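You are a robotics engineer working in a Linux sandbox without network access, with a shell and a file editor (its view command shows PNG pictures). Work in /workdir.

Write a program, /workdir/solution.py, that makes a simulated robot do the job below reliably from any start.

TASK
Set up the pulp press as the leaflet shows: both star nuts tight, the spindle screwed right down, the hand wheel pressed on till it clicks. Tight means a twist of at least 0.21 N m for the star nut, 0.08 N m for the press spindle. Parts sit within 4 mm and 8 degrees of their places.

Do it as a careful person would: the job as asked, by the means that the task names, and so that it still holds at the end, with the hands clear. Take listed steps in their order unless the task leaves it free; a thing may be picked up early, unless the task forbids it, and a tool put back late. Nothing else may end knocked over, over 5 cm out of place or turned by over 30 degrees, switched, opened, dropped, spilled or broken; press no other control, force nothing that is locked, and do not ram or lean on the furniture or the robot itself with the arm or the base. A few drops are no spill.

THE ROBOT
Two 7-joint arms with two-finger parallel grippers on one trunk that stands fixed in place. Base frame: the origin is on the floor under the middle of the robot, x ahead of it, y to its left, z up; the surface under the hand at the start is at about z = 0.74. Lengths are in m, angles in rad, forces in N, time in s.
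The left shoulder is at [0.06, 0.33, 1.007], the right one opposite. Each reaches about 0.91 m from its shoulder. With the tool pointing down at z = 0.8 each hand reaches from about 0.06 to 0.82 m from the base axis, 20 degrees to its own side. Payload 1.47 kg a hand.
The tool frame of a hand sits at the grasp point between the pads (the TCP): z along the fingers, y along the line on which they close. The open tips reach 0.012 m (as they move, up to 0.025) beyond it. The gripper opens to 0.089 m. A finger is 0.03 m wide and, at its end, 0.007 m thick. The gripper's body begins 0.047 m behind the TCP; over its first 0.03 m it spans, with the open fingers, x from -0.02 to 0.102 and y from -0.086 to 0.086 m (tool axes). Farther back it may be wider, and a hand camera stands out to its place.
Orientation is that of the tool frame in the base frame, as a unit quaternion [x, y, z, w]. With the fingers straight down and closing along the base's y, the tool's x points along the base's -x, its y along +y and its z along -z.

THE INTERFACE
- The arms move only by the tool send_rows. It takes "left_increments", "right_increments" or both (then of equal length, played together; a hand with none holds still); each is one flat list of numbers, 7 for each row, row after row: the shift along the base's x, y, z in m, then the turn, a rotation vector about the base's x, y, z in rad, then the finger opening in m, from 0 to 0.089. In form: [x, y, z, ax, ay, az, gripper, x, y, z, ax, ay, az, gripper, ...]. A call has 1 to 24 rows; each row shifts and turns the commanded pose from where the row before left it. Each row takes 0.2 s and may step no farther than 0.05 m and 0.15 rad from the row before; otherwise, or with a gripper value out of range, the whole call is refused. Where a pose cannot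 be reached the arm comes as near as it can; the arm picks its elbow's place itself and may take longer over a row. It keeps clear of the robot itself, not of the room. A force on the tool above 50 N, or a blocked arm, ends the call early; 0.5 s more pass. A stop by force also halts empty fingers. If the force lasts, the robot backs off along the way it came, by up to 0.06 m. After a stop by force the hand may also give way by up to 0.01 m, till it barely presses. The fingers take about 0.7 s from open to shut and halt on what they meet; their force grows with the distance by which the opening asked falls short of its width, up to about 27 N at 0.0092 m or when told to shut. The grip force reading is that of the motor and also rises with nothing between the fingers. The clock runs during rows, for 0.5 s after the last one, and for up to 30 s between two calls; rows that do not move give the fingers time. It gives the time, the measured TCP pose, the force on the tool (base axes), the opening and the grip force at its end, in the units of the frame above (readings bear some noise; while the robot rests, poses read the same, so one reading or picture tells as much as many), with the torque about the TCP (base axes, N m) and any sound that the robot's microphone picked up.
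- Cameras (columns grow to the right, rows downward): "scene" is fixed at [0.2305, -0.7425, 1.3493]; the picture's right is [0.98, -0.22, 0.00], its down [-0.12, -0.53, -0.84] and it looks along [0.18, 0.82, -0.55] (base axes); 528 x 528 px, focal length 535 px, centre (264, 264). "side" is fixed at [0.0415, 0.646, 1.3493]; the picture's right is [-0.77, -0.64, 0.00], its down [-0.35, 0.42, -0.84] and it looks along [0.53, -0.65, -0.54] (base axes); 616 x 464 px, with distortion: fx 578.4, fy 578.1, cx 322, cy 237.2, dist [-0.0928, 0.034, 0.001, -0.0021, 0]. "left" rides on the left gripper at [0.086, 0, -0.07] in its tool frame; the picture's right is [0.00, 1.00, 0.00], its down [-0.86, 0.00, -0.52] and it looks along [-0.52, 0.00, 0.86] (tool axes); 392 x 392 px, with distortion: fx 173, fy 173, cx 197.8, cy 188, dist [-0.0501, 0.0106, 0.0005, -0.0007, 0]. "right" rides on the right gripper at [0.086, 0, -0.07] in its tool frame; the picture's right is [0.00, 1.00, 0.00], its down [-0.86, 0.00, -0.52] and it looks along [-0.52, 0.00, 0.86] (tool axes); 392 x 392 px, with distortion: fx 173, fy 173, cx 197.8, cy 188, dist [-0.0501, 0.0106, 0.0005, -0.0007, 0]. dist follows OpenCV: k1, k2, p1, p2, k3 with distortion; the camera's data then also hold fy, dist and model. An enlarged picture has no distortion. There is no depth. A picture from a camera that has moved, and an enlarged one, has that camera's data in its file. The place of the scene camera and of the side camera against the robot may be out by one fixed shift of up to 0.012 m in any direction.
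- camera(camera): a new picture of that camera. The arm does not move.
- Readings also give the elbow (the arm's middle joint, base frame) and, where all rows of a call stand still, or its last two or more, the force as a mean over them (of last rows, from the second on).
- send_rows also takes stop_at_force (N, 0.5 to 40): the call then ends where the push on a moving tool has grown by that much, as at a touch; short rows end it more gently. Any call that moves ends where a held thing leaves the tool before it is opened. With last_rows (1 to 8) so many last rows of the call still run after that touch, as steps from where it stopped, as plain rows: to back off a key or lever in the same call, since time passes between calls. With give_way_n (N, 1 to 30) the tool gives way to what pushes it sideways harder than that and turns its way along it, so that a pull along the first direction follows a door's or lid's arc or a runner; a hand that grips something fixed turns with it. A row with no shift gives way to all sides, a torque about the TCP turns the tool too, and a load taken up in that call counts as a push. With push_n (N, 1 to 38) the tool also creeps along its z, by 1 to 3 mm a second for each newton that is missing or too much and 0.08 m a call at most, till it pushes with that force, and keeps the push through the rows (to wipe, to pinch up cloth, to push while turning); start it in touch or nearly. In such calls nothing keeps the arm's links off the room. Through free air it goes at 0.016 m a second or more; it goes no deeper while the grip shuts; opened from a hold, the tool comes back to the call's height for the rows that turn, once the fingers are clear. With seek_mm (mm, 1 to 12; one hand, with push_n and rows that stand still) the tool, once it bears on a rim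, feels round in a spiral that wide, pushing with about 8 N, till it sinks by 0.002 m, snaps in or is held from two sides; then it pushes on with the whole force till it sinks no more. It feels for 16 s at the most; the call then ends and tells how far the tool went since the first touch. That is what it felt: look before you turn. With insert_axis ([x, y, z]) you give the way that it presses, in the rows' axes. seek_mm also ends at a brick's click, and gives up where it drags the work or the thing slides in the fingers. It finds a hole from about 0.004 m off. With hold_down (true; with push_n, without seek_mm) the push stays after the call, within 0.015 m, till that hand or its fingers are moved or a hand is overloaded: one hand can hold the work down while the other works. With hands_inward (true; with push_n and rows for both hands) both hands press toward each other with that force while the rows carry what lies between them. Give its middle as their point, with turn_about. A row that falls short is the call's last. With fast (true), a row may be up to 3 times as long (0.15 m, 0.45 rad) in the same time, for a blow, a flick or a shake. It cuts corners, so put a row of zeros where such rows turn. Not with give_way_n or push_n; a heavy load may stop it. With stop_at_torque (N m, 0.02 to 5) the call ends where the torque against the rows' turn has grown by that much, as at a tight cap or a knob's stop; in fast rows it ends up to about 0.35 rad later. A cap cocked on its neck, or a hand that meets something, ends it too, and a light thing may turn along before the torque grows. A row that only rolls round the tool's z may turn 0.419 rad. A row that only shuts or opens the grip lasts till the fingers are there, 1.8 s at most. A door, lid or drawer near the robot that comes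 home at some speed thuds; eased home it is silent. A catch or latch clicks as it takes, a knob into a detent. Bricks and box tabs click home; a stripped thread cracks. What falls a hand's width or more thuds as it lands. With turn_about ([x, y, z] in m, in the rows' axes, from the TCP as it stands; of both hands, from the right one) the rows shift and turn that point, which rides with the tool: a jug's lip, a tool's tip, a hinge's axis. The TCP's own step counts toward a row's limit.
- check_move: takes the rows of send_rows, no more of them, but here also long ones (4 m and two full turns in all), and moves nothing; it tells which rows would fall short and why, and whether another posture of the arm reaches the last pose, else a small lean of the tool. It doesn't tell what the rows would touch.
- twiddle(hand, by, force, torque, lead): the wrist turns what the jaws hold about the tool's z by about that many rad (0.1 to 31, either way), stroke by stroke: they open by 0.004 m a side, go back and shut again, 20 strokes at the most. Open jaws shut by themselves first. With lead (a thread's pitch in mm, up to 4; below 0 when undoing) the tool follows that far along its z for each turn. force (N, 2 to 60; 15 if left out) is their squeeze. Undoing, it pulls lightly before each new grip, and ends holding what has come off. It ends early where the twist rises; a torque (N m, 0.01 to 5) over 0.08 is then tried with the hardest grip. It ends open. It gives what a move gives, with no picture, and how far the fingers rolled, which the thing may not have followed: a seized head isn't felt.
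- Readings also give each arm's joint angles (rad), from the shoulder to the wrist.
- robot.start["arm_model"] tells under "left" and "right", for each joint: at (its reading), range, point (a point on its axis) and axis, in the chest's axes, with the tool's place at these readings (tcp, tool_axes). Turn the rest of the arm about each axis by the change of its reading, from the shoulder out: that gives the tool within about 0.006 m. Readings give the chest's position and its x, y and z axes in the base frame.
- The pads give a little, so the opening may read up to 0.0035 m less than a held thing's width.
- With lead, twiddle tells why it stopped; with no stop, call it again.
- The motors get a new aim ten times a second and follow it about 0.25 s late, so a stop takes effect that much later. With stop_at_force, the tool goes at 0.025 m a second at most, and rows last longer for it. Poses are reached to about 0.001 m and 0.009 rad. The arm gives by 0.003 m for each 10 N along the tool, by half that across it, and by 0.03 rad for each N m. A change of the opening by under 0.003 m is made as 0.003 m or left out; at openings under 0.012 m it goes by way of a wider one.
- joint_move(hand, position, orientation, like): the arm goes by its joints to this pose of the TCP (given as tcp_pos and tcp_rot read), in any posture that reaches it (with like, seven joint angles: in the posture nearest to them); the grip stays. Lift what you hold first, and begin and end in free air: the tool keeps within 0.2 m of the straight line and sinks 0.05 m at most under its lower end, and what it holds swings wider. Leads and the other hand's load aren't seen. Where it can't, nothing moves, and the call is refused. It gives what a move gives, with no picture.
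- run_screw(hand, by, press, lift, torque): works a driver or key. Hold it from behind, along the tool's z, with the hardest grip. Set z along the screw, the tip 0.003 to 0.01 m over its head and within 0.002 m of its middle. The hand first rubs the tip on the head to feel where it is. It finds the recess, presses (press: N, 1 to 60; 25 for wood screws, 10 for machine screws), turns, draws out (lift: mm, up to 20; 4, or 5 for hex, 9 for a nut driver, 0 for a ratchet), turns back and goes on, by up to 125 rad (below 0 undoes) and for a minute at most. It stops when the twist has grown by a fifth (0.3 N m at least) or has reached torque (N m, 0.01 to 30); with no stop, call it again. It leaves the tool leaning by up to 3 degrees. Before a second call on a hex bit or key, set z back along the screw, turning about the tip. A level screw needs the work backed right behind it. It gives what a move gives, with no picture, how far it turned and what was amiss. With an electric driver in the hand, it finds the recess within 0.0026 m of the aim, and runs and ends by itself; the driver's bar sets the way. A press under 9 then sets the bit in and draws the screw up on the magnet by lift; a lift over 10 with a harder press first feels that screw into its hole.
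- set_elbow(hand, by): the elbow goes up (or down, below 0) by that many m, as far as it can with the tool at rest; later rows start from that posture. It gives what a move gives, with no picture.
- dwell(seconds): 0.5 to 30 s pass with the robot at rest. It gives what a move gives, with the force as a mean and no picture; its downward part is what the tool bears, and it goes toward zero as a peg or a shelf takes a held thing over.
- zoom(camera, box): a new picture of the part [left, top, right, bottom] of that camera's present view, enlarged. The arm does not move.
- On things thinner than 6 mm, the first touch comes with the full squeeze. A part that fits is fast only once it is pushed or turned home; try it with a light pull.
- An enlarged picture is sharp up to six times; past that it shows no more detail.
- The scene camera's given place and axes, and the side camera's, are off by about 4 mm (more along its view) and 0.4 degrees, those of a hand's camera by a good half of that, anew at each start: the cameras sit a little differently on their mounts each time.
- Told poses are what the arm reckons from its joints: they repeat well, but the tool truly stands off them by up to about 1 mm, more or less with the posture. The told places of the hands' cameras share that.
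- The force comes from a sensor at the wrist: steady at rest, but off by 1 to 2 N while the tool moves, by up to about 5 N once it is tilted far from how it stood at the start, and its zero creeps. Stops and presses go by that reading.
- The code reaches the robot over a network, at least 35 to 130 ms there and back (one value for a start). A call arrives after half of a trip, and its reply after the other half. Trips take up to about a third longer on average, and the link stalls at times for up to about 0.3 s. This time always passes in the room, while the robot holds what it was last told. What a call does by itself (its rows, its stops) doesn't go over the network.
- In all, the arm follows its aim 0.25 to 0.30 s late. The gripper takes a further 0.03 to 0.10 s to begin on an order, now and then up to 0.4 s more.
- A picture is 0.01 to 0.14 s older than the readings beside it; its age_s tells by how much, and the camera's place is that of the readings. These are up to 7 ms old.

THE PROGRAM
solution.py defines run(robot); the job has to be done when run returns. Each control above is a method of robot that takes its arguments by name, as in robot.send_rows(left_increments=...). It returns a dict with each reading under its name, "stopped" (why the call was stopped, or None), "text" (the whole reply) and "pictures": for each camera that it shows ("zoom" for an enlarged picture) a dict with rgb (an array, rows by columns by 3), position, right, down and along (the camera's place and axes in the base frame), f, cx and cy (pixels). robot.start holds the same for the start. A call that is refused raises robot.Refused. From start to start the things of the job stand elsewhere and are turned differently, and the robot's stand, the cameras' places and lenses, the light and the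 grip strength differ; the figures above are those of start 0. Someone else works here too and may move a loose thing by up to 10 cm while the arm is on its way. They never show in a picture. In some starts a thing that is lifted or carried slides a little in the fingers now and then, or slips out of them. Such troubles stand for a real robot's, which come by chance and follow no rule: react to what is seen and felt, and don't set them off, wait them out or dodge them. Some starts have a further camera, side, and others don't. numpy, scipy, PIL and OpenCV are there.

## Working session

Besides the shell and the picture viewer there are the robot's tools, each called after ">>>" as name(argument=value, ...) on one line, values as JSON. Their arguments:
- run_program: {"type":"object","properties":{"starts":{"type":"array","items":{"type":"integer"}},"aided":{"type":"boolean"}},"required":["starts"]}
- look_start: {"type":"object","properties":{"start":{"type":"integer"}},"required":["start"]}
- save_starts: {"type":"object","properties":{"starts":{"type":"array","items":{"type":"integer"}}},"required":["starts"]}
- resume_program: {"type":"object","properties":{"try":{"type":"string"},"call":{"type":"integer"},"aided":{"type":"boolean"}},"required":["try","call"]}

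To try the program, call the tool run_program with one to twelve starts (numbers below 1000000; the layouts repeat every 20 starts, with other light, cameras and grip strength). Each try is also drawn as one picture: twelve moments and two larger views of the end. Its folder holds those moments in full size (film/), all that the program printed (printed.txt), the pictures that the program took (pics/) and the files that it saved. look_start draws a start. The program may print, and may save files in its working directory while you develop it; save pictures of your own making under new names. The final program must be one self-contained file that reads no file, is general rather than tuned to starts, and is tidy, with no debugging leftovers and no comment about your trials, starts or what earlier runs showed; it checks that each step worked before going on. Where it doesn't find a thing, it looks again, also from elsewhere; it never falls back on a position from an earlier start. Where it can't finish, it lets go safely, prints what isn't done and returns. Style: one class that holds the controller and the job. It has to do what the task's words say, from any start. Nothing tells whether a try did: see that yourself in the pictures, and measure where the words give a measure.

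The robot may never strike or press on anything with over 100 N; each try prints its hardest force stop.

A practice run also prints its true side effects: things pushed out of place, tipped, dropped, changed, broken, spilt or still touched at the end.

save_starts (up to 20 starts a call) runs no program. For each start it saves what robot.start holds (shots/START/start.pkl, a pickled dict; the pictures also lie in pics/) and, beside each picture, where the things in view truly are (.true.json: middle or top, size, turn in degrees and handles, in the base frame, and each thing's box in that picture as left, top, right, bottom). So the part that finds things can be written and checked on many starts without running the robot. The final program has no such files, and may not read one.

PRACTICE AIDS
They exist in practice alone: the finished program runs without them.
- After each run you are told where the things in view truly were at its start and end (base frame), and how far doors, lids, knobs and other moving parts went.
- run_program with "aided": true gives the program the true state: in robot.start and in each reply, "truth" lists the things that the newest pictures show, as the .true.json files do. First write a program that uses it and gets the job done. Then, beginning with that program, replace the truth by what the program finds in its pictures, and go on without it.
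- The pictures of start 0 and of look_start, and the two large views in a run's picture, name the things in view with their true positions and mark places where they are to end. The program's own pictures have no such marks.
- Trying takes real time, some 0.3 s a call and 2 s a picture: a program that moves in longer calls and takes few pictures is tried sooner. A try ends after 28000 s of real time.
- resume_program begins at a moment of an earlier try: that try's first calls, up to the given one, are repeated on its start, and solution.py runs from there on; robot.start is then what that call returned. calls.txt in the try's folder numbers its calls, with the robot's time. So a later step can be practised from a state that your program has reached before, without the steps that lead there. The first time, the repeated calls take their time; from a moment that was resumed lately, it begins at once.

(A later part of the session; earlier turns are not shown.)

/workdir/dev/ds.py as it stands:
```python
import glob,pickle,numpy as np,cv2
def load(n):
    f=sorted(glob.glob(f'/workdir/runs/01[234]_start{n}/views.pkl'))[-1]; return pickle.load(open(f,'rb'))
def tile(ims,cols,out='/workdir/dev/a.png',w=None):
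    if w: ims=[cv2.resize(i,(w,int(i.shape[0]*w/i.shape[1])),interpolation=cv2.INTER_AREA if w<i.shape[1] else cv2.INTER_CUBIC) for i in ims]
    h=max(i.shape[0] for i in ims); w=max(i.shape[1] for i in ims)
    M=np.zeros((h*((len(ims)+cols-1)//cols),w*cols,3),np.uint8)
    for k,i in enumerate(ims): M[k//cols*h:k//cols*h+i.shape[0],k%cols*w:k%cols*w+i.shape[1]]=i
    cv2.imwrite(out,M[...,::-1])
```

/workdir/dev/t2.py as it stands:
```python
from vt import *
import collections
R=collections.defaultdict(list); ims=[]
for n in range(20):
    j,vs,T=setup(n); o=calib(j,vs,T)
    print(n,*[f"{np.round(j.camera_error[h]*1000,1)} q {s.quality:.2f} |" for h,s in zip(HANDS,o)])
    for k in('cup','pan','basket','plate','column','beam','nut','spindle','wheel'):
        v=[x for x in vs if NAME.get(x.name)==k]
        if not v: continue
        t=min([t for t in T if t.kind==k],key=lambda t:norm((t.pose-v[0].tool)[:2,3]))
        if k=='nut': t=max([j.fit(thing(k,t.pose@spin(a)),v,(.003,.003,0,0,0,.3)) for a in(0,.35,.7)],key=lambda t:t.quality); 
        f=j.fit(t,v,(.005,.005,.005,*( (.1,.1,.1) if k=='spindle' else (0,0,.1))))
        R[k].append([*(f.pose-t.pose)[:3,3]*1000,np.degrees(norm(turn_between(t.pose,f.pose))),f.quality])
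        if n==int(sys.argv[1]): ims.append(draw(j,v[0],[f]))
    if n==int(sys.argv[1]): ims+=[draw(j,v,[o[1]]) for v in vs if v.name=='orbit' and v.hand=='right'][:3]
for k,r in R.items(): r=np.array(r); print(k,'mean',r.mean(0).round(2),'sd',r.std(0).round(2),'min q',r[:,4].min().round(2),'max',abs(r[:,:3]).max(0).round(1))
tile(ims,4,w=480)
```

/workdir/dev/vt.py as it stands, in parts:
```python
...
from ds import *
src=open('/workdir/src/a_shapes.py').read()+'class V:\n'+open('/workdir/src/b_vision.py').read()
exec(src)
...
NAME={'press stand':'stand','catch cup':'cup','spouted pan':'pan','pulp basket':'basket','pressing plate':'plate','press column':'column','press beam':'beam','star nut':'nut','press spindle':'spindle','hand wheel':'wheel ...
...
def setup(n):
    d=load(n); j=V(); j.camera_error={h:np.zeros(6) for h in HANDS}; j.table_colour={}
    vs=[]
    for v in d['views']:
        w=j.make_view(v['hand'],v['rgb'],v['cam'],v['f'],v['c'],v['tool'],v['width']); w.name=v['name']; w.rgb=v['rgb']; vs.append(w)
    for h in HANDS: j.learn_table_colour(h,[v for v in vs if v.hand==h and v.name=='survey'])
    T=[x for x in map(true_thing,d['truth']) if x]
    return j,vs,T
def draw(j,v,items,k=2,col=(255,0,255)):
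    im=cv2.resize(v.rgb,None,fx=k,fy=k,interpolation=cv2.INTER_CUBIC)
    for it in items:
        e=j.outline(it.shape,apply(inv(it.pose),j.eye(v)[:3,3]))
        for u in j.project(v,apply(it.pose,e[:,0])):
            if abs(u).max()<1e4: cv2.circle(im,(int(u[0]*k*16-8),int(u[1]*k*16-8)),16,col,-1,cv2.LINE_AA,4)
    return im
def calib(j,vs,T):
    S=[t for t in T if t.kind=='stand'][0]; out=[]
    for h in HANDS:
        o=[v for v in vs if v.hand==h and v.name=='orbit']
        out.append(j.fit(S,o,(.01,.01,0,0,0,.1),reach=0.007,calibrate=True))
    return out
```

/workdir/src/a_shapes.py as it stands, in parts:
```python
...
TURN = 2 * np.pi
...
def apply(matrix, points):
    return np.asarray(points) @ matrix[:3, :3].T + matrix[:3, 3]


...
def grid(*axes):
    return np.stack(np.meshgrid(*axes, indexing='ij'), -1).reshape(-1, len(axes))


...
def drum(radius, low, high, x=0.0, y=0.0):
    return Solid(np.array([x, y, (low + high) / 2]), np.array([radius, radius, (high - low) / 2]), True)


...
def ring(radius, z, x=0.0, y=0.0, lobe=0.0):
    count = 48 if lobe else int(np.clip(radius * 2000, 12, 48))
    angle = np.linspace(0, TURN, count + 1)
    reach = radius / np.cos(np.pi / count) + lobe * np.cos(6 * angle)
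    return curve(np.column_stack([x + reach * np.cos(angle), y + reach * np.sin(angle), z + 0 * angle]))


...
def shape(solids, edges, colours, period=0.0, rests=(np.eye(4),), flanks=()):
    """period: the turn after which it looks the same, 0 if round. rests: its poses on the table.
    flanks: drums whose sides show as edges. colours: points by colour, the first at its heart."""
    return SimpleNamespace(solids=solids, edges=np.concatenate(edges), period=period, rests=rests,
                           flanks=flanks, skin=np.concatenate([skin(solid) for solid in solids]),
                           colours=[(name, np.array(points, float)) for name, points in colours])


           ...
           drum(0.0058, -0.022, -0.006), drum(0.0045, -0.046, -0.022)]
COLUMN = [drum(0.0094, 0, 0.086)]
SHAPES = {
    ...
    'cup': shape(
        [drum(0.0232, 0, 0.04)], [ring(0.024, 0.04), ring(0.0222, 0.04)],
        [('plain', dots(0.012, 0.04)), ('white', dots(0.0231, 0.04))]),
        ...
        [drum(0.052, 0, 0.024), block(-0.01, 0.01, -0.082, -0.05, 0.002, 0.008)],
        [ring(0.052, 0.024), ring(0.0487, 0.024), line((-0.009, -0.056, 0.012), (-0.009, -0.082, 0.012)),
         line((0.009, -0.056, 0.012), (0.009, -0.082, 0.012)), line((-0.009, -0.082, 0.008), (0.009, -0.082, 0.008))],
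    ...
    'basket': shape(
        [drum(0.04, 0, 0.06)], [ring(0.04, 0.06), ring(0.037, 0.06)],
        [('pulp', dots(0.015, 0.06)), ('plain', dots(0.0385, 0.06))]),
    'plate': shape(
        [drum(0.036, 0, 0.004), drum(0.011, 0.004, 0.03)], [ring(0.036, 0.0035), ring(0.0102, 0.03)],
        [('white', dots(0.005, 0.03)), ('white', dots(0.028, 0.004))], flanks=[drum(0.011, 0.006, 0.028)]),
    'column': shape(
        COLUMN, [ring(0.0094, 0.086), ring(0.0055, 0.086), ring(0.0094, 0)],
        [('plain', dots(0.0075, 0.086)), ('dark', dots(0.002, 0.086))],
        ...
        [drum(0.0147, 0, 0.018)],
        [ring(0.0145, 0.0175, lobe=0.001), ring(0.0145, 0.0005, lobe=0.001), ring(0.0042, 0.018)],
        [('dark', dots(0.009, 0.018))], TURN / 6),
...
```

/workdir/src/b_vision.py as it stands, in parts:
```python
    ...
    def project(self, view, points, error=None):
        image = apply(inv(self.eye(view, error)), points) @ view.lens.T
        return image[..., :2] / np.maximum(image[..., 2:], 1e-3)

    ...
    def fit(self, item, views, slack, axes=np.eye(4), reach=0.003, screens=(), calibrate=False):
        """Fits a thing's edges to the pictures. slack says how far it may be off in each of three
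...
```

```bash
cd /workdir; cat dev/collect.py; ls runs | head -100
```

```text
import pickle
import cv2
import numpy as np
from scipy.spatial.transform import Rotation
TABLE=0.74; HANDS=('left','right'); SIDE={'left':1,'right':-1}
def pose(xyz=(0,0,0),turn=(0,0,0)):
    T=np.eye(4); T[:3,:3]=Rotation.from_rotvec(turn).as_matrix(); T[:3,3]=xyz; return T
def upright(xyz,yaw=0.0): return pose(xyz,(0,0,yaw))
DOWN=pose(turn=(0,np.pi,0))
def apply(T,p): return np.asarray(p)@T[:3,:3].T+T[:3,3]
inv=np.linalg.inv
class Job:
    def __init__(self,robot):
        self.robot=robot; self.now=s=robot.start
        self.opening={h:0.089 for h in HANDS}; self.arm={}; self.lens={}
        chest=pose(s['chest position']); chest[:3,:3]=np.array(s['chest axes']).T
        for h in HANDS:
            m=s['arm_model'][h]; tool=pose(m['tcp']); tool[:3,:3]=np.array(m['tool_axes']).T
            ax=np.array(m['axis'])@chest[:3,:3].T
            self.arm[h]=dict(at=np.array(m['at']),range=np.array(m['range']),axis=ax/np.linalg.norm(ax,axis=1,keepdims=True),point=apply(chest,m['point']),tool=chest@tool)
            p=s['pictures'][h]; self.lens[h]=(inv(self.tool(h))@self.camera_pose(p),p['f'],np.array([p['cx'],p['cy']]),p['rgb'].shape[0])
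    @staticmethod
    def camera_pose(p):
        T=pose(p['position']); T[:3,:3]=np.column_stack([p['right'],p['down'],p['along']]); return T
    def call(self,name,**a):
        r=getattr(self.robot,name)(**a)
        if 'left_tcp_pos' in r: self.now=r
        return r
    def tool(self,h): return pose(self.now[h+'_tcp_pos'],Rotation.from_quat(self.now[h+'_tcp_rot']).as_rotvec())
    def forward(self,h,q):
        a=self.arm[h]; T=np.tile(np.eye(4),(len(q),1,1)); axes=[];pts=[]
        for i in range(7):
            axes.append(T[:,:3,:3]@a['axis'][i]); pts.append(T[:,:3,:3]@a['point'][i]+T[:,:3,3])
            S=np.tile(np.eye(4),(len(q),1,1)); S[:,:3,:3]=Rotation.from_rotvec(np.outer(q[:,i]-a['at'][i],a['axis'][i])).as_matrix(); S[:,:3,3]=a['point'][i]-S[:,:3,:3]@a['point'][i]; T=T@S
        T=T@a['tool']; axes=np.stack(axes,1); lever=T[:,None,:3,3]-np.stack(pts,1)
        return T,np.concatenate([np.cross(axes,lever),axes],2).transpose(0,2,1)
    def joints(self,h,goals):
        goals=np.reshape(goals,(-1,4,4)); a=self.arm[h]; sg=a['axis'][0,2]
        d=goals[:,:3,3]-0.25*goals[:,:3,2]-a['point'][0]; az=np.arctan2(d[:,1],d[:,0]); yaw=np.arctan2(-goals[:,0,1],goals[:,1,1])
        q=np.tile([0,0.1,0,1.9,0,1.2,0],(len(goals),1)); q[:,0]=sg*az; q[:,6]=sg*(az-yaw)-np.pi
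        for _ in range(30):
            T,J=self.forward(h,q); J[:,:,2]=0
            e=np.hstack([goals[:,:3,3]-T[:,:3,3],Rotation.from_matrix(goals[:,:3,:3]@T[:,:3,:3].transpose(0,2,1)).as_rotvec()])
            if np.abs(e).max()<1e-4: break
            Jt=J.transpose(0,2,1); st=(Jt@np.linalg.solve(J@Jt+1e-4*np.eye(6),e[...,None]))[...,0]
            q+=st*np.minimum(1,0.4/(np.abs(st).max(1,keepdims=True)+1e-9))
        q[:,4::2]=(q[:,4::2]+np.pi)%(2*np.pi)-np.pi
        return q,(np.abs(e).max(1)<1e-3)&(np.abs(q[:,6])<2.8)&(q[:,3]>0.65)
    def rows(self,h,rows,**k):
        for i in range(0,len(rows),24):
            r=self.call('send_rows',**{h+'_increments':np.ravel(rows[i:i+24]).tolist()},**k)
            if r['stopped']: print('STOP',r['stopped']); return False
        return True
    def move(self,h,T,step=0.04,**k):
        A=self.tool(h); d=T[:3,3]-A[:3,3]; w=Rotation.from_matrix(T[:3,:3]@A[:3,:3].T).as_rotvec()
        n=int(max(np.linalg.norm(d)/step,np.linalg.norm(w)/0.14))+1
        return self.rows(h,[[*d/n,*w/n,self.opening[h]]]*n,**k)
    def jump(self,h,T):
        q,ok=self.joints(h,T)
        if not ok[0]: print('no ik',T[:3,3]); return False
        self.call('joint_move',hand=h,position=T[:3,3].tolist(),orientation=Rotation.from_matrix(T[:3,:3]).as_quat().tolist(),like=q[0].tolist()); return True
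    def snap(self,h,box,name):
        r=self.call('zoom',camera=h,box=[float(v) for v in box]); p=r['pictures']['zoom']
        self.views.append(dict(name=name,hand=h,rgb=p['rgb'],cam=self.camera_pose(p),f=p['f'],c=np.array([p['cx'],p['cy']]),tool=self.tool(h),width=self.now[h+'_gripper_width'],truth=r.get('truth'),t=self.now['time_s']))
    def frame(self,h,pts,name):
        mount,f,c,size=self.lens[h]; x=apply(inv(self.tool(h)@mount),pts); uv=c+f*x[:,:2]/x[:,2:]
        half=np.clip(np.ptp(uv,axis=0).max()/2+4,33,size/2); mid=np.clip((uv.min(0)+uv.max(0))/2,half,size-half)
        self.snap(h,[*mid-half,*mid+half],name)
def run(robot):
    import sys,time; sys.path.insert(0,'/workdir/dev')
    j=Job(robot); j.views=[]; t0=time.time()
    T=[]
    def merge(tr):
        for t in tr or []:
            if not any(o['name']==t['name'] and np.hypot(*(np.array(o['centre'][:2])-t['centre'][:2]))<0.005 for o in T):
                if t['name'] not in('star nut','press column'):
                    for o in T:
                        if o['name']==t['name']: print('MOVED',o['name'],o['centre'],t['centre'],'t',j.now['time_s'],j.now['left_tcp_pos'],j.now['right_tcp_pos']); T.remove(o); break
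                T.append(t)
    merge(robot.start['truth'])
    cube=np.array([[i,k,l] for i in(-1,1) for k in(-1,1) for l in(-1,1)])
    park=lambda h: upright((0.25,0.46*SIDE[h],1.05),np.pi)@DOWN
    for h in HANDS:
        A=j.tool(h)
        if A[2,3]<1.02: A[2,3]=1.03; j.move(h,A)
    j.jump('left',park('left'))
    for h in('right','left'):
        s=SIDE[h]
        for x in(0.36,0.58):
            j.jump(h,upright((x,0.215*s-0.025,1.04),-s*np.pi/2)@DOWN)
            for box in([0,0,220,220],[172,0,392,220]): j.snap(h,box,'survey'); merge(j.views[-1]['truth'])
        st=[t for t in T if t['name']=='press stand'][0]; a=np.radians(st['yaw']); S=upright([*st['centre'][:2],TABLE],a)@pose((0,0.029,0))
        sh=j.arm[h]['point'][0]; d=S[:2,3]-sh[:2]; az=np.arctan2(d[1],d[0]); c=sh[:2]+d*min(1,0.63/np.linalg.norm(d))
        pts=apply(S,np.vstack([cube*[.09,.087,.025]+[0,-.029,.025],[[.073,0,.168],[-.073,0,.168]]]))
        for k,(b,z) in enumerate(((-2.4,1.0),(-0.8,0.97),(0.8,1.0),(2.4,0.97))):
            G=upright((*c,z),az+np.pi+b)@DOWN
            if k==0: j.jump(h,G)
            else: j.move(h,G)
            j.move(h,G); j.frame(h,pts,'orbit'); merge(j.views[-1]['truth'])
        names=('catch cup','spouted pan','pulp basket','pressing plate') if h=='left' else('press column','press beam','star nut','press spindle','hand wheel')
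        for n in names:
            for t in[t for t in T if t['name']==n][:1]:
                c=np.array(t['centre']); d=c[:2]-sh[:2]; az=np.arctan2(d[1],d[0]); top=t['foot_top_z'][1]
                for b in((1.6,-1.0) if n=='press spindle' else(np.random.choice([-1,1])*np.random.uniform(1.2,2.6),)):
                    G=upright((*c[:2],1.0),az+np.pi+b)@DOWN
                    G[:2,3]=sh[:2]+d*min(1,0.66/np.linalg.norm(d))
                    if not j.jump(h,G): continue
                    near=np.linalg.norm(c[:2]-S[:2,3])<0.2 or c[0]>0.62
                    G[2,3]=max(top+0.1,0.935 if near else 0)
                    j.move(h,G); j.move(h,G)
                    r=max(t['size'][:2])/2+0.015 if n!='press spindle' else 0.05
                    j.frame(h,cube*[r,r,(top-TABLE)/2]+[*c[:2],(top+TABLE)/2],n); merge(j.views[-1]['truth'])
                    G[2,3]=1.0; j.move(h,G)
        if h=='right': j.jump(h,park(h))
    print('real',time.time()-t0,time.strftime('%X'))
    pickle.dump(dict(views=j.views,truth=T,start=robot.start['truth']),open('views.pkl','wb'))
002_start0
003_start0
004_start0
005_start0
006_start0
007_start0
008_start0
009_start0
010_start0
011_start0
012_start1
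012_start6
013_start0
013_start10
013_start11
013_start13
013_start14
013_start2
013_start3
013_start4
013_start5
013_start7
013_start8
013_start9
014_start12
014_start15
014_start16
014_start17
014_start18
014_start19
```

```bash
cd /workdir/dev; cat > t3.py <<'E'
from vt import *
k=sys.argv[1]; ims=[]
for n in map(int,sys.argv[2].split(',')):
    j,vs,T=setup(n)
    for v in [x for x in vs if NAME.get(x.name)==k]:
        ims.append(v.rgb)
tile(ims,4,w=420)
E
python t3.py cup 0,1,2,3,4,5,6,7; python -c "
from ds import *
d=load(0)
for t in d['truth']: print(t)
"
```

```text
{'name': 'press stand', 'centre': [0.484, 0.02, 0.824], 'size': [0.18, 0.174, 0.168], 'yaw': -90.0, 'tilt': 0, 'foot_top_z': [0.74, 0.908]}
{'name': 'catch cup', 'centre': [0.387, 0.249, 0.76], 'size': [0.048, 0.047, 0.04], 'yaw': -96.0, 'tilt': 0, 'foot_top_z': [0.74, 0.78]}
{'name': 'spouted pan', 'centre': [0.645, 0.209, 0.752], 'size': [0.104, 0.134, 0.024], 'yaw': -96.0, 'tilt': 0, 'foot_top_z': [0.74, 0.764]}
{'name': 'pulp basket', 'centre': [0.501, 0.242, 0.77], 'size': [0.079, 0.079, 0.06], 'yaw': -85.0, 'tilt': 0, 'foot_top_z': [0.74, 0.8]}
{'name': 'pressing plate', 'centre': [0.361, 0.164, 0.755], 'size': [0.072, 0.072, 0.03], 'yaw': -86.0, 'tilt': 0, 'foot_top_z': [0.74, 0.77]}
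{'name': 'press column', 'centre': [0.61, -0.128, 0.793], 'size': [0.018, 0.018, 0.086], 'yaw': -90.0, 'tilt': 0, 'foot_top_z': [0.75, 0.836]}
{'name': 'press column', 'centre': [0.55, -0.128, 0.793], 'size': [0.018, 0.018, 0.086], 'yaw': -90.0, 'tilt': 0, 'foot_top_z': [0.75, 0.836]}
{'name': 'press beam', 'centre': [0.347, -0.065, 0.749], 'size': [0.18, 0.028, 0.019], 'yaw': 92.0, 'tilt': 0, 'foot_top_z': [0.74, 0.759]}
{'name': 'star nut', 'centre': [0.425, -0.11, 0.749], 'size': [0.031, 0.031, 0.018], 'yaw': 92.0, 'tilt': 0, 'foot_top_z': [0.74, 0.758]}
{'name': 'star nut', 'centre': [0.353, -0.228, 0.749], 'size': [0.031, 0.031, 0.018], 'yaw': -113.0, 'tilt': 0, 'foot_top_z': [0.74, 0.758]}
{'name': 'press spindle', 'centre': [0.486, -0.166, 0.755], 'size': [0.028, 0.028, 0.066], 'yaw': -119.0, 'tilt': 93, 'foot_top_z': [0.734, 0.776]}
{'name': 'hand wheel', 'centre': [0.475, -0.265, 0.748], 'size': [0.057, 0.057, 0.016], 'yaw': 28.0, 'tilt': 0, 'foot_top_z': [0.74, 0.756]}
{'name': 'kale shot bottle', 'centre': [0.43, -0.345, 0.78], 'size': [0.036, 0.036, 0.08], 'yaw': -95.0, 'tilt': 0, 'foot_top_z': [0.74, 0.82]}
{'name': 'peg board', 'centre': [0.55, -0.128, 0.76], 'size': [0.052, 0.176, 0.04], 'yaw': -90.0, 'tilt': 0, 'foot_top_z': [0.74, 0.78]}
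{'name': 'ginger shot bottle', 'centre': [0.51, -0.345, 0.78], 'size': [0.036, 0.036, 0.08], 'yaw': -85.0, 'tilt': 0, 'foot_top_z': [0.74, 0.82]}
{'name': 'beet shot bottle', 'centre': [0.59, -0.345, 0.78], 'size': [0.036, 0.036, 0.08], 'yaw': -75.0, 'tilt': 0, 'foot_top_z': [0.74, 0.82]}
{'name': 'carrot shot bottle', 'centre': [0.43, -0.42, 0.78], 'size': [0.036, 0.036, 0.08], 'yaw': -100.0, 'tilt': 0, 'foot_top_z': [0.74, 0.82]}
{'name': 'pear shot bottle', 'centre': [0.51, -0.42, 0.78], 'size': [0.036, 0.036, 0.08], 'yaw': -90.0, 'tilt': 0, 'foot_top_z': [0.74, 0.82]}
{'name': 'berry shot bottle', 'centre': [0.59, -0.42, 0.78], 'size': [0.036, 0.036, 0.08], 'yaw': -80.0, 'tilt': 0, 'foot_top_z': [0.74, 0.82]}
{'name': 'pulp press leaflet', 'centre': [0.838, 0.076, 0.873], 'size': [0.42, 0.193, 0.265], 'yaw': -92.0, 'tilt': 0, 'foot_top_z': [0.74, 1.005]}
```

View /workdir/dev/a.png

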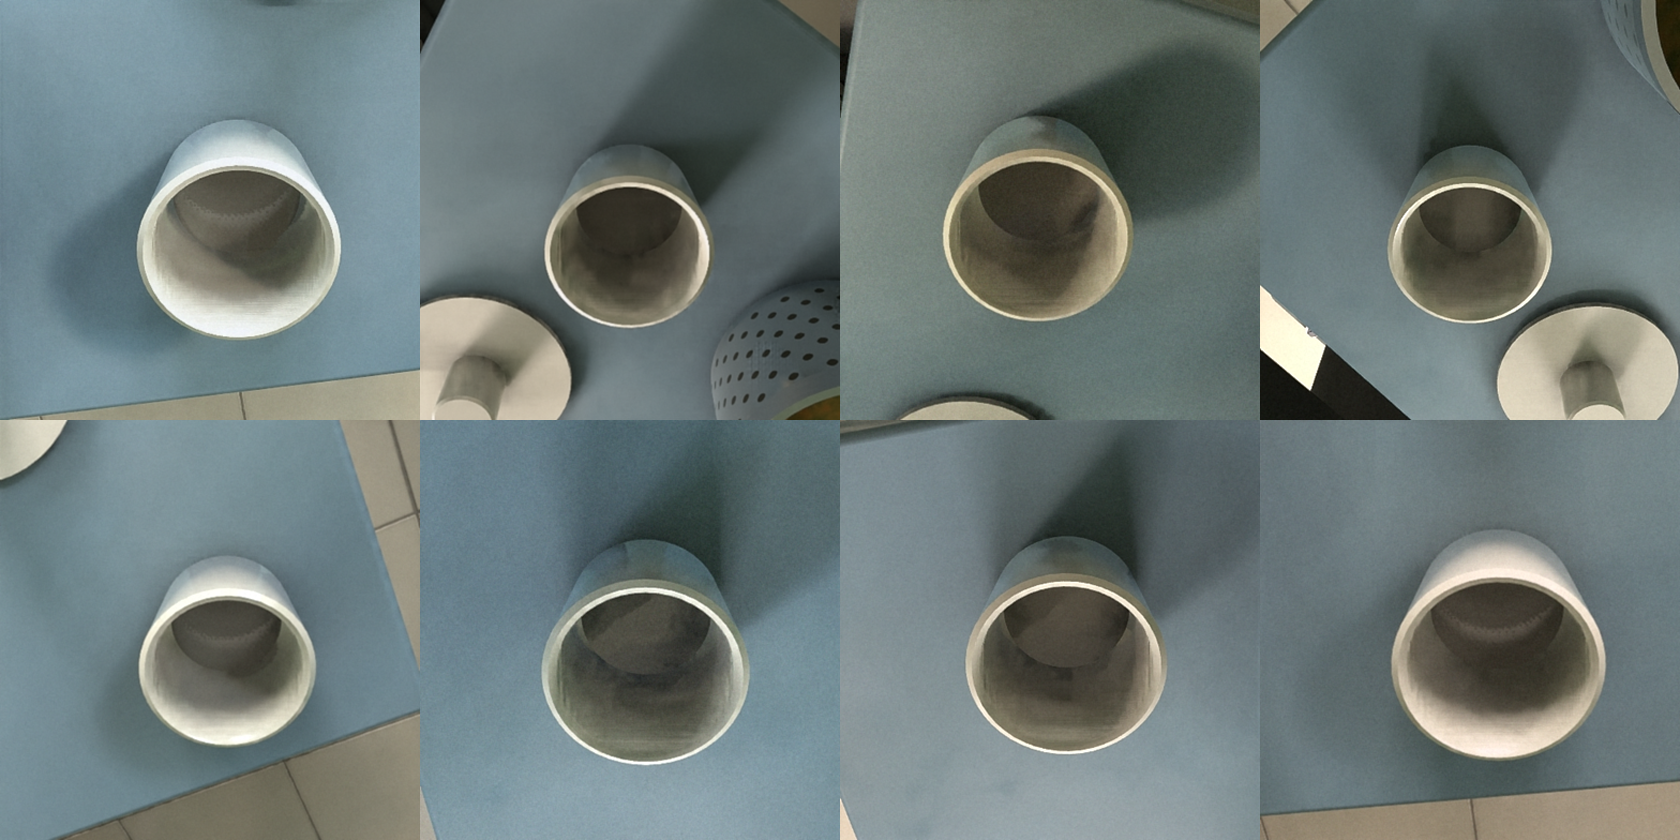

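```bash
cd /workdir/dev; cat > cache.py <<'E'
from vt import *
import pickle
out={}
for n in range(20):
    j,vs,T=setup(n); o=calib(j,vs,T); out[n]=j.camera_error
pickle.dump(out,open('cal.pkl','wb'))
E
time python cache.py
cat > t4.py <<'E'
from vt import *
import pickle
from scipy.ndimage import maximum_filter
cal=pickle.load(open('cal.pkl','rb'))
spec={'cup':(.015,.028,-.004,.046),'plate':(.005,.04,-.004,.036),'column':(.002,.014,-.004,.092),'nut':(.002,.02,-.004,.024),'wheel':(.002,.033,-.004,.022),'basket':(.03,.045,.03,.066),'pan':(.044,.058,-.004,.03)}
A={k:0 for k in spec}
ang=np.arange(48)*TURN/48
for n in range(20):
    if n==11: continue
    j,vs,T=setup(n); j.camera_error=cal[n]
    for k,(r0,r1,z0,z1) in spec.items():
        v=[x for x in vs if NAME.get(x.name)==k]
        if not v: continue
        v=v[0]
        t=min([t for t in T if t.kind==k],key=lambda t:norm((t.pose-v.tool)[:2,3]))
        if k not in('cup','nut'): t=j.fit(t,[v],(.0005,.0005,0,0,0,0))
        rs=np.arange(r0,r1,.0002); zs=np.arange(z0,z1,.0004)
        G=grid(zs,rs,ang)
        def samp(dr):
            P=np.column_stack([(G[:,1]+dr)*np.cos(G[:,2]),(G[:,1]+dr)*np.sin(G[:,2]),G[:,0]])
            uv=(j.project(v,apply(t.pose,P))-.5).astype(np.float32).reshape(len(zs),-1,2)
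            return cv2.remap(v.image,uv,None,cv2.INTER_LINEAR).reshape(len(zs),len(rs),48,3)
        g=norm(samp(.0002)-samp(-.0002),axis=3); A[k]=A[k]+(g**2/(g**2+.1**2)).mean(2)
ims=[]
for k,(r0,r1,z0,z1) in spec.items():
    a=A[k]/19; rs=np.arange(r0,r1,.0002); zs=np.arange(z0,z1,.0004)
    pk=np.argwhere((a==maximum_filter(a,5))&(a>.3))
    print(k,[(round(rs[c]*1000,1),round(zs[r]*1000,1),round(float(a[r,c]),2)) for r,c in pk])
    im=cv2.applyColorMap(np.uint8(np.clip(a[::-1]*255,0,255)),cv2.COLORMAP_TURBO)[...,::-1]; ims.append(cv2.resize(im,None,fx=1.5,fy=3))
tile(ims,7)
E
python t4.py | sed 's/np.float64//g'
```

```text
cup [((19.6), (0.0), 0.35), ((17.4), (6.0), 0.31), ((16.8), (8.0), 0.3), ((22.2), (24.4), 0.31), ((22.6), (27.2), 0.31), ((17.2), (27.6), 0.33), ((22.8), (30.0), 0.3), ((20.0), (37.6), 0.48), ((24.0), (40.4), 0.62), ((22.4), (42.4), 0.67)]
plate [((36.2), (4.4), 0.88), ((11.0), (28.4), 0.46), ((10.0), (29.6), 0.55)]
column [((6.2), (78.4), 0.38), ((5.6), (79.6), 0.39), ((4.2), (84.8), 0.74), ((9.6), (85.6), 0.35), ((6.4), (91.2), 0.32)]
nut [((2.4), (15.2), 0.58), ((15.4), (16.0), 0.38), ((14.8), (18.0), 0.38), ((3.4), (18.8), 0.65)]
wheel [((16.6), (-4.0), 0.44), ((25.2), (-4.0), 0.44), ((27.4), (-4.0), 0.5), ((3.2), (-3.6), 0.53), ((21.4), (-3.6), 0.4), ((14.8), (-2.0), 0.33), ((17.6), (-1.6), 0.4), ((2.0), (-0.8), 0.33), ((28.6), (-0.4), 0.53), ((22.8), (0.4), 0.54), ((28.2), (0.8), 0.54), ((5.6), (1.2), 0.62), ((11.6), (1.2), 0.52), ((18.6), (1.2), 0.5), ((12.0), (2.8), 0.52), ((29.4), (2.8), 0.54), ((21.4), (3.2), 0.52), ((9.0), (3.6), 0.45), ((28.8), (3.6), 0.54), ((24.4), (5.2), 0.41), ((7.4), (5.6), 0.5), ((29.4), (6.0), 0.58), ((10.2), (6.8), 0.52), ((3.0), (7.2), 0.72), ((14.2), (8.4), 0.47), ((9.0), (8.8), 0.55), ((26.2), (10.4), 0.37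), ((21.8), (11.2), 0.74), ((29.6), (11.6), 0.74), ((15.8), (12.8), 0.37), ((6.2), (14.8), 0.95), ((11.0), (14.8), 0.9), ((16.6), (14.8), 0.38), ((27.6), (15.2), 0.84), ((23.6), (15.6), 0.8), ((19.4), (16.4), 0.42), ((2.2), (16.8), 0.4), ((3.4), (16.8), 0.39), ((13.6), (16.8), 0.44), ((17.8), (18.0), 0.42), ((12.4), (18.8), 0.58), ((4.6), (19.2), 0.59), ((18.4), (19.2), 0.42), ((24.6), (20.4), 0.58), ((8.2), (20.8), 0.56), ((15.8), (21.6), 0.47), ((19.8), (21.6), 0.47)]
basket [((40.6), (31.2), 0.3), ((40.4), (34.4), 0.32), ((39.2), (36.0), 0.31), ((37.4), (39.2), 0.42), ((33.6), (46.4), 0.4), ((34.2), (48.8), 0.38), ((40.6), (54.0), 0.4), ((39.2), (55.6), 0.45), ((36.8), (60.0), 0.89), ((40.2), (60.0), 0.61), ((37.4), (64.0), 0.51)]
pan [((51.8), (20.0), 0.41), ((48.6), (24.4), 0.62), ((52.2), (24.4), 0.63), ((49.4), (28.4), 0.42)]
real	0m10.998s
user	0m10.850s
sys	0m0.340s
```

View /workdir/dev/a.png

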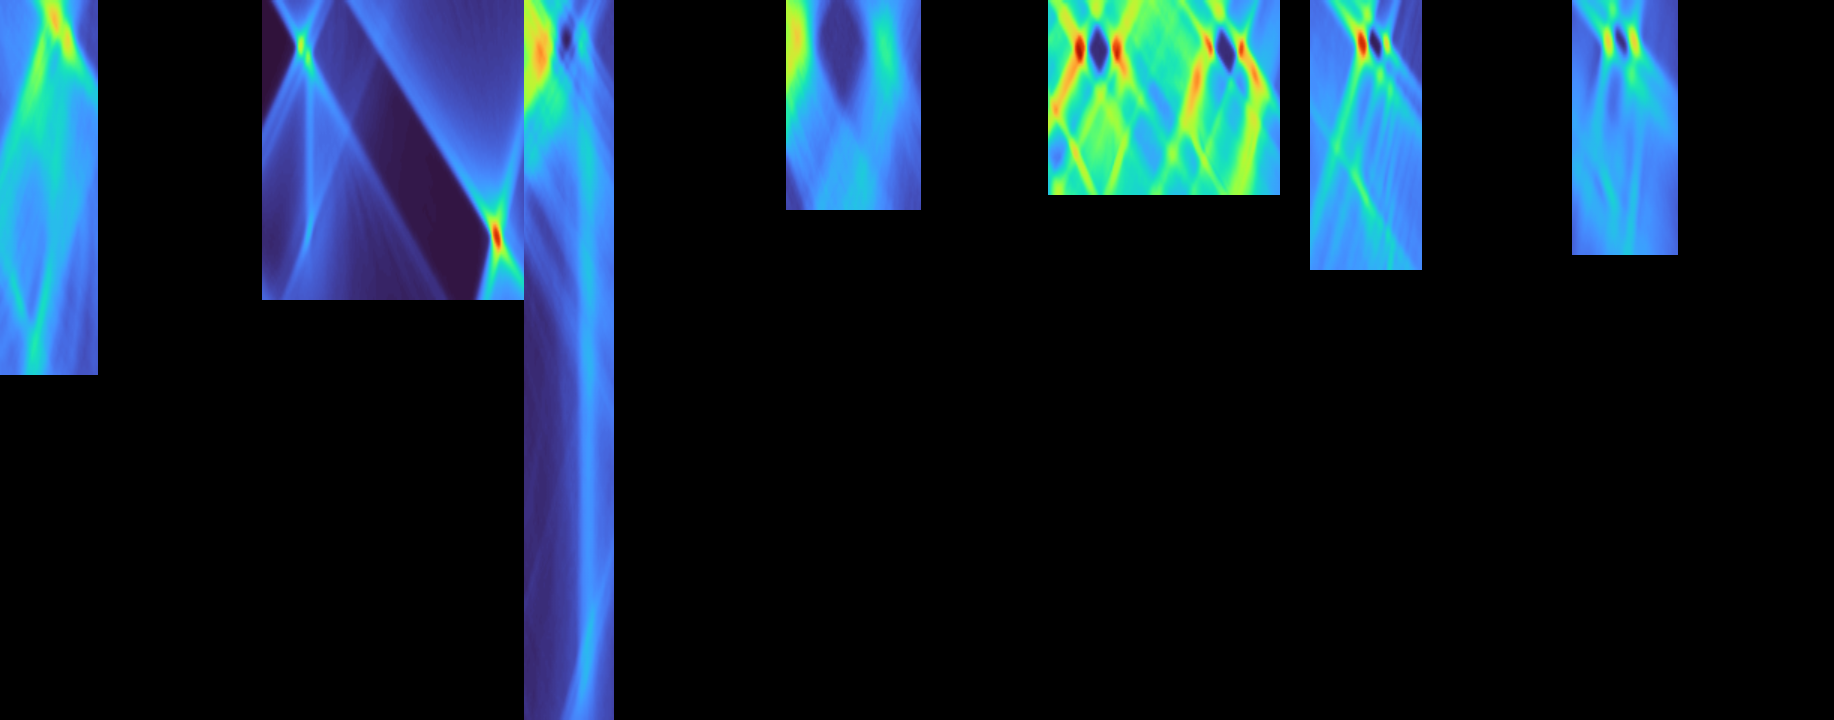

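```bash
cd /workdir/dev; cat > t3.py <<'E'
from vt import *
import pickle
cal=pickle.load(open('cal.pkl','rb'))
ims=[]
for k in sys.argv[1].split(','):
  for n in map(int,sys.argv[2].split(',')):
    j,vs,T=setup(n); j.camera_error=cal[n]
    for v in [x for x in vs if NAME.get(x.name)==k][:1]:
        t=min([t for t in T if t.kind==k],key=lambda t:norm((t.pose-v.tool)[:2,3]))
        f=j.fit(t,[v],(.002,.002,0 if k!='spindle' else .002,*( (.1,.1,.1) if k=='spindle' else (0,0,.3))))
        K=3; im=draw(j,v,[f],K); u=j.project(v,apply(f.pose,f.shape.skin))*K; c=(u.min(0)+u.max(0))/2; h=np.ptp(u,axis=0).max()/2+15
        if k=='column': c=j.project(v,apply(f.pose,[[0,0,.075]]))[0]*K; h=h*.5
        ims.append(cv2.getRectSubPix(im,(int(2*h),int(2*h)),tuple(c)))
tile(ims,4,w=450)
E
python t3.py cup,column,nut,spindle 0,1,2,4
```

```text
(no output)
```

View /workdir/dev/a.png

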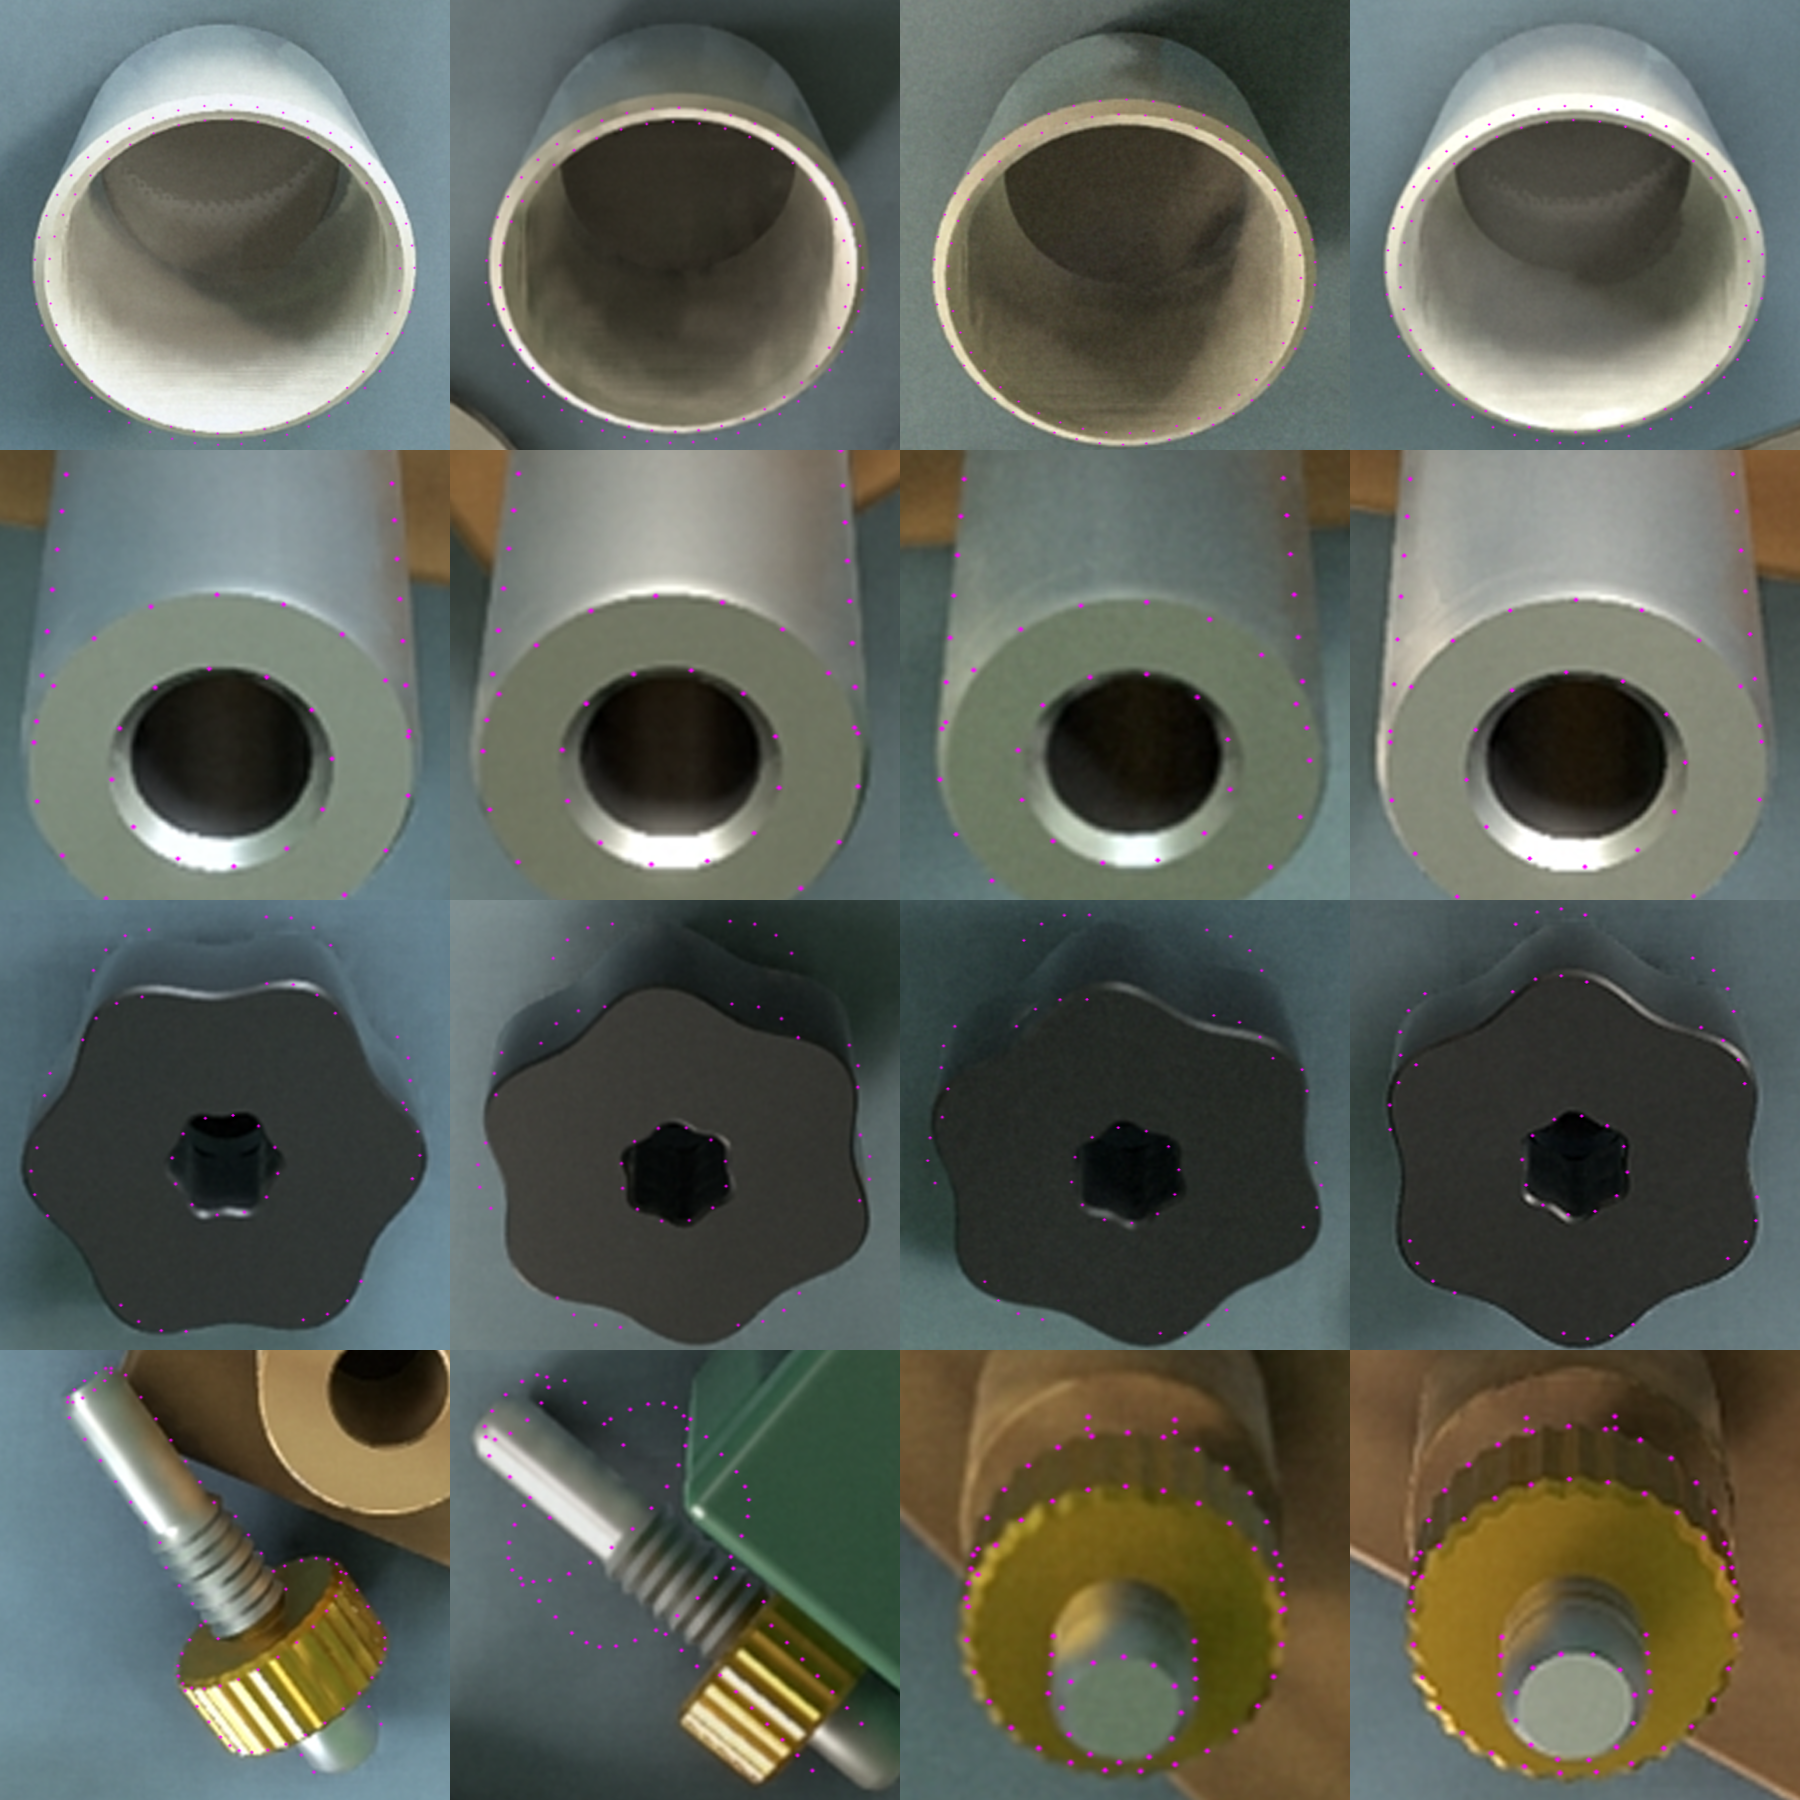

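```bash
cd /workdir/dev; python - <<'E'
import re
p='/workdir/src/a_shapes.py'; s=open(p).read()
s=s.replace("[drum(0.0232, 0, 0.04)], [ring(0.024, 0.04), ring(0.0222, 0.04)],","[drum(0.0225, 0, 0.04)], [ring(0.024, 0.0404), ring(0.0224, 0.0424), ring(0.021, 0.0406)],")
s=s.replace("COLUMN = [drum(0.0094, 0, 0.086)]","COLUMN = [drum(0.0099, 0, 0.086)]")
s=s.replace("[ring(0.0094, 0.086), ring(0.0055, 0.086), ring(0.0094, 0)]","[ring(0.0096, 0.086), ring(0.0056, 0.086), ring(0.0044, 0.0858), ring(0.0099, 0)]")
s=s.replace("[ring(0.036, 0.0035), ring(0.0102, 0.03)]","[ring(0.0362, 0.0042), ring(0.0101, 0.0298)]")
s=s.replace("[ring(0.0145, 0.0175, lobe=0.001), ring(0.0145, 0.0005, lobe=0.001), ring(0.0042, 0.018)]","[ring(0.0148, 0.018, lobe=0.0011), ring(0.0038, 0.018)]")
s=s.replace("[ring(0.04, 0.06), ring(0.037, 0.06)]","[ring(0.0401, 0.06), ring(0.0369, 0.06)]")
s=s.replace("[ring(0.052, 0.024), ring(0.0487, 0.024),","[ring(0.0522, 0.0242), ring(0.0487, 0.0242),")
open(p,'w').write(s)
E
sed -i "s/'cup':(.015,.028,-.004,.046)/'cup':(.015,.028,.03,.05)/; s/'column':(.002,.014,-.004,.092)/'column':(.002,.014,.07,.092)/; s/if k not in('cup','nut'): t=j.fit(t,\[v\],(.0005,.0005,0,0,0,0))/t=max([j.fit(thing(k,t.pose@spin(a)),[v],(.002,.002,0,0,0,.3*(k=='nut'))) for a in((0,.35,.7) if k=='nut' else(0,))],key=lambda t:t.quality)/; s/,'wheel':(.002,.033,-.004,.022)//" t4.py; python t4.py | sed 's/np.float64//g'; python t2.py 3 | tail -9
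```

```text
cup [((23.2), (30.0), 0.32), ((20.6), (30.4), 0.38), ((19.2), (32.0), 0.45), ((20.6), (36.0), 0.49), ((20.6), (39.6), 0.56), ((24.0), (40.4), 0.84), ((22.4), (41.6), 0.82), ((22.0), (44.0), 0.71)]
plate [((36.4), (4.0), 0.93), ((11.0), (28.0), 0.47), ((10.0), (29.6), 0.61)]
column [((2.6), (70.0), 0.4), ((10.4), (70.8), 0.35), ((10.2), (72.8), 0.35), ((10.2), (77.2), 0.31), ((6.2), (78.4), 0.45), ((6.8), (79.6), 0.45), ((7.8), (81.6), 0.36), ((4.4), (84.8), 0.98), ((5.6), (86.0), 0.85), ((9.6), (86.0), 0.67), ((7.0), (90.8), 0.41)]
nut [((2.0), (12.0), 0.62), ((4.2), (18.0), 0.87), ((14.2), (18.0), 0.42), ((15.2), (18.0), 0.46), ((3.4), (20.4), 0.72)]
basket [((40.6), (30.8), 0.31), ((40.4), (34.4), 0.32), ((39.2), (36.0), 0.32), ((37.4), (39.2), 0.43), ((36.6), (40.8), 0.42), ((33.6), (46.4), 0.4), ((34.2), (48.8), 0.38), ((40.6), (54.0), 0.41), ((39.2), (55.6), 0.46), ((36.8), (60.0), 0.89), ((40.2), (60.0), 0.62), ((37.6), (64.0), 0.51)]
pan [((51.8), (20.0), 0.42), ((48.8), (24.0), 0.64), ((52.2), (24.4), 0.64), ((49.4), (28.4), 0.42)]
cup mean [ 0.08 -0.28 -0.74  0.    0.76] sd [0.51 0.99 1.23 0.   0.09] min q 0.55 max [1.1 2.6 4.4]
pan mean [0.13 0.03 0.09 0.84 0.92] sd [0.66 0.63 0.3  0.35 0.03] min q 0.87 max [1.5 1.7 0.7]
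basket mean [ 0.15  0.08 -0.08  0.    0.98] sd [0.79 0.57 0.29 0.   0.02] min q 0.94 max [2.  1.1 0.7]
plate mean [ 0.24 -0.    0.    0.    0.95] sd [0.7  0.59 0.56 0.   0.04] min q 0.84 max [2.3 1.  1. ]
column mean [-0.15 -0.05  0.26  0.    0.92] sd [0.86 1.16 0.48 0.   0.03] min q 0.83 max [2.  2.1 1.1]
beam mean [-0.05  0.15  0.04  0.3   0.87] sd [0.82 0.95 0.61 0.18 0.09] min q 0.66 max [2.3 1.8 2.4]
nut mean [ 0.1  -0.06 -0.43  0.28  0.94] sd [0.25 0.3  0.67 0.31 0.03] min q 0.88 max [0.7 0.7 1.8]
spindle mean [ 0.21 -0.18  0.51  2.86  0.51] sd [0.88 0.92 1.18 1.91 0.21] min q 0.25 max [1.6 2.  2.8]
wheel mean [ 0.12 -0.02  0.7   0.    0.93] sd [0.77 1.07 0.45 0.   0.03] min q 0.85 max [1.5 2.3 2.4]
```

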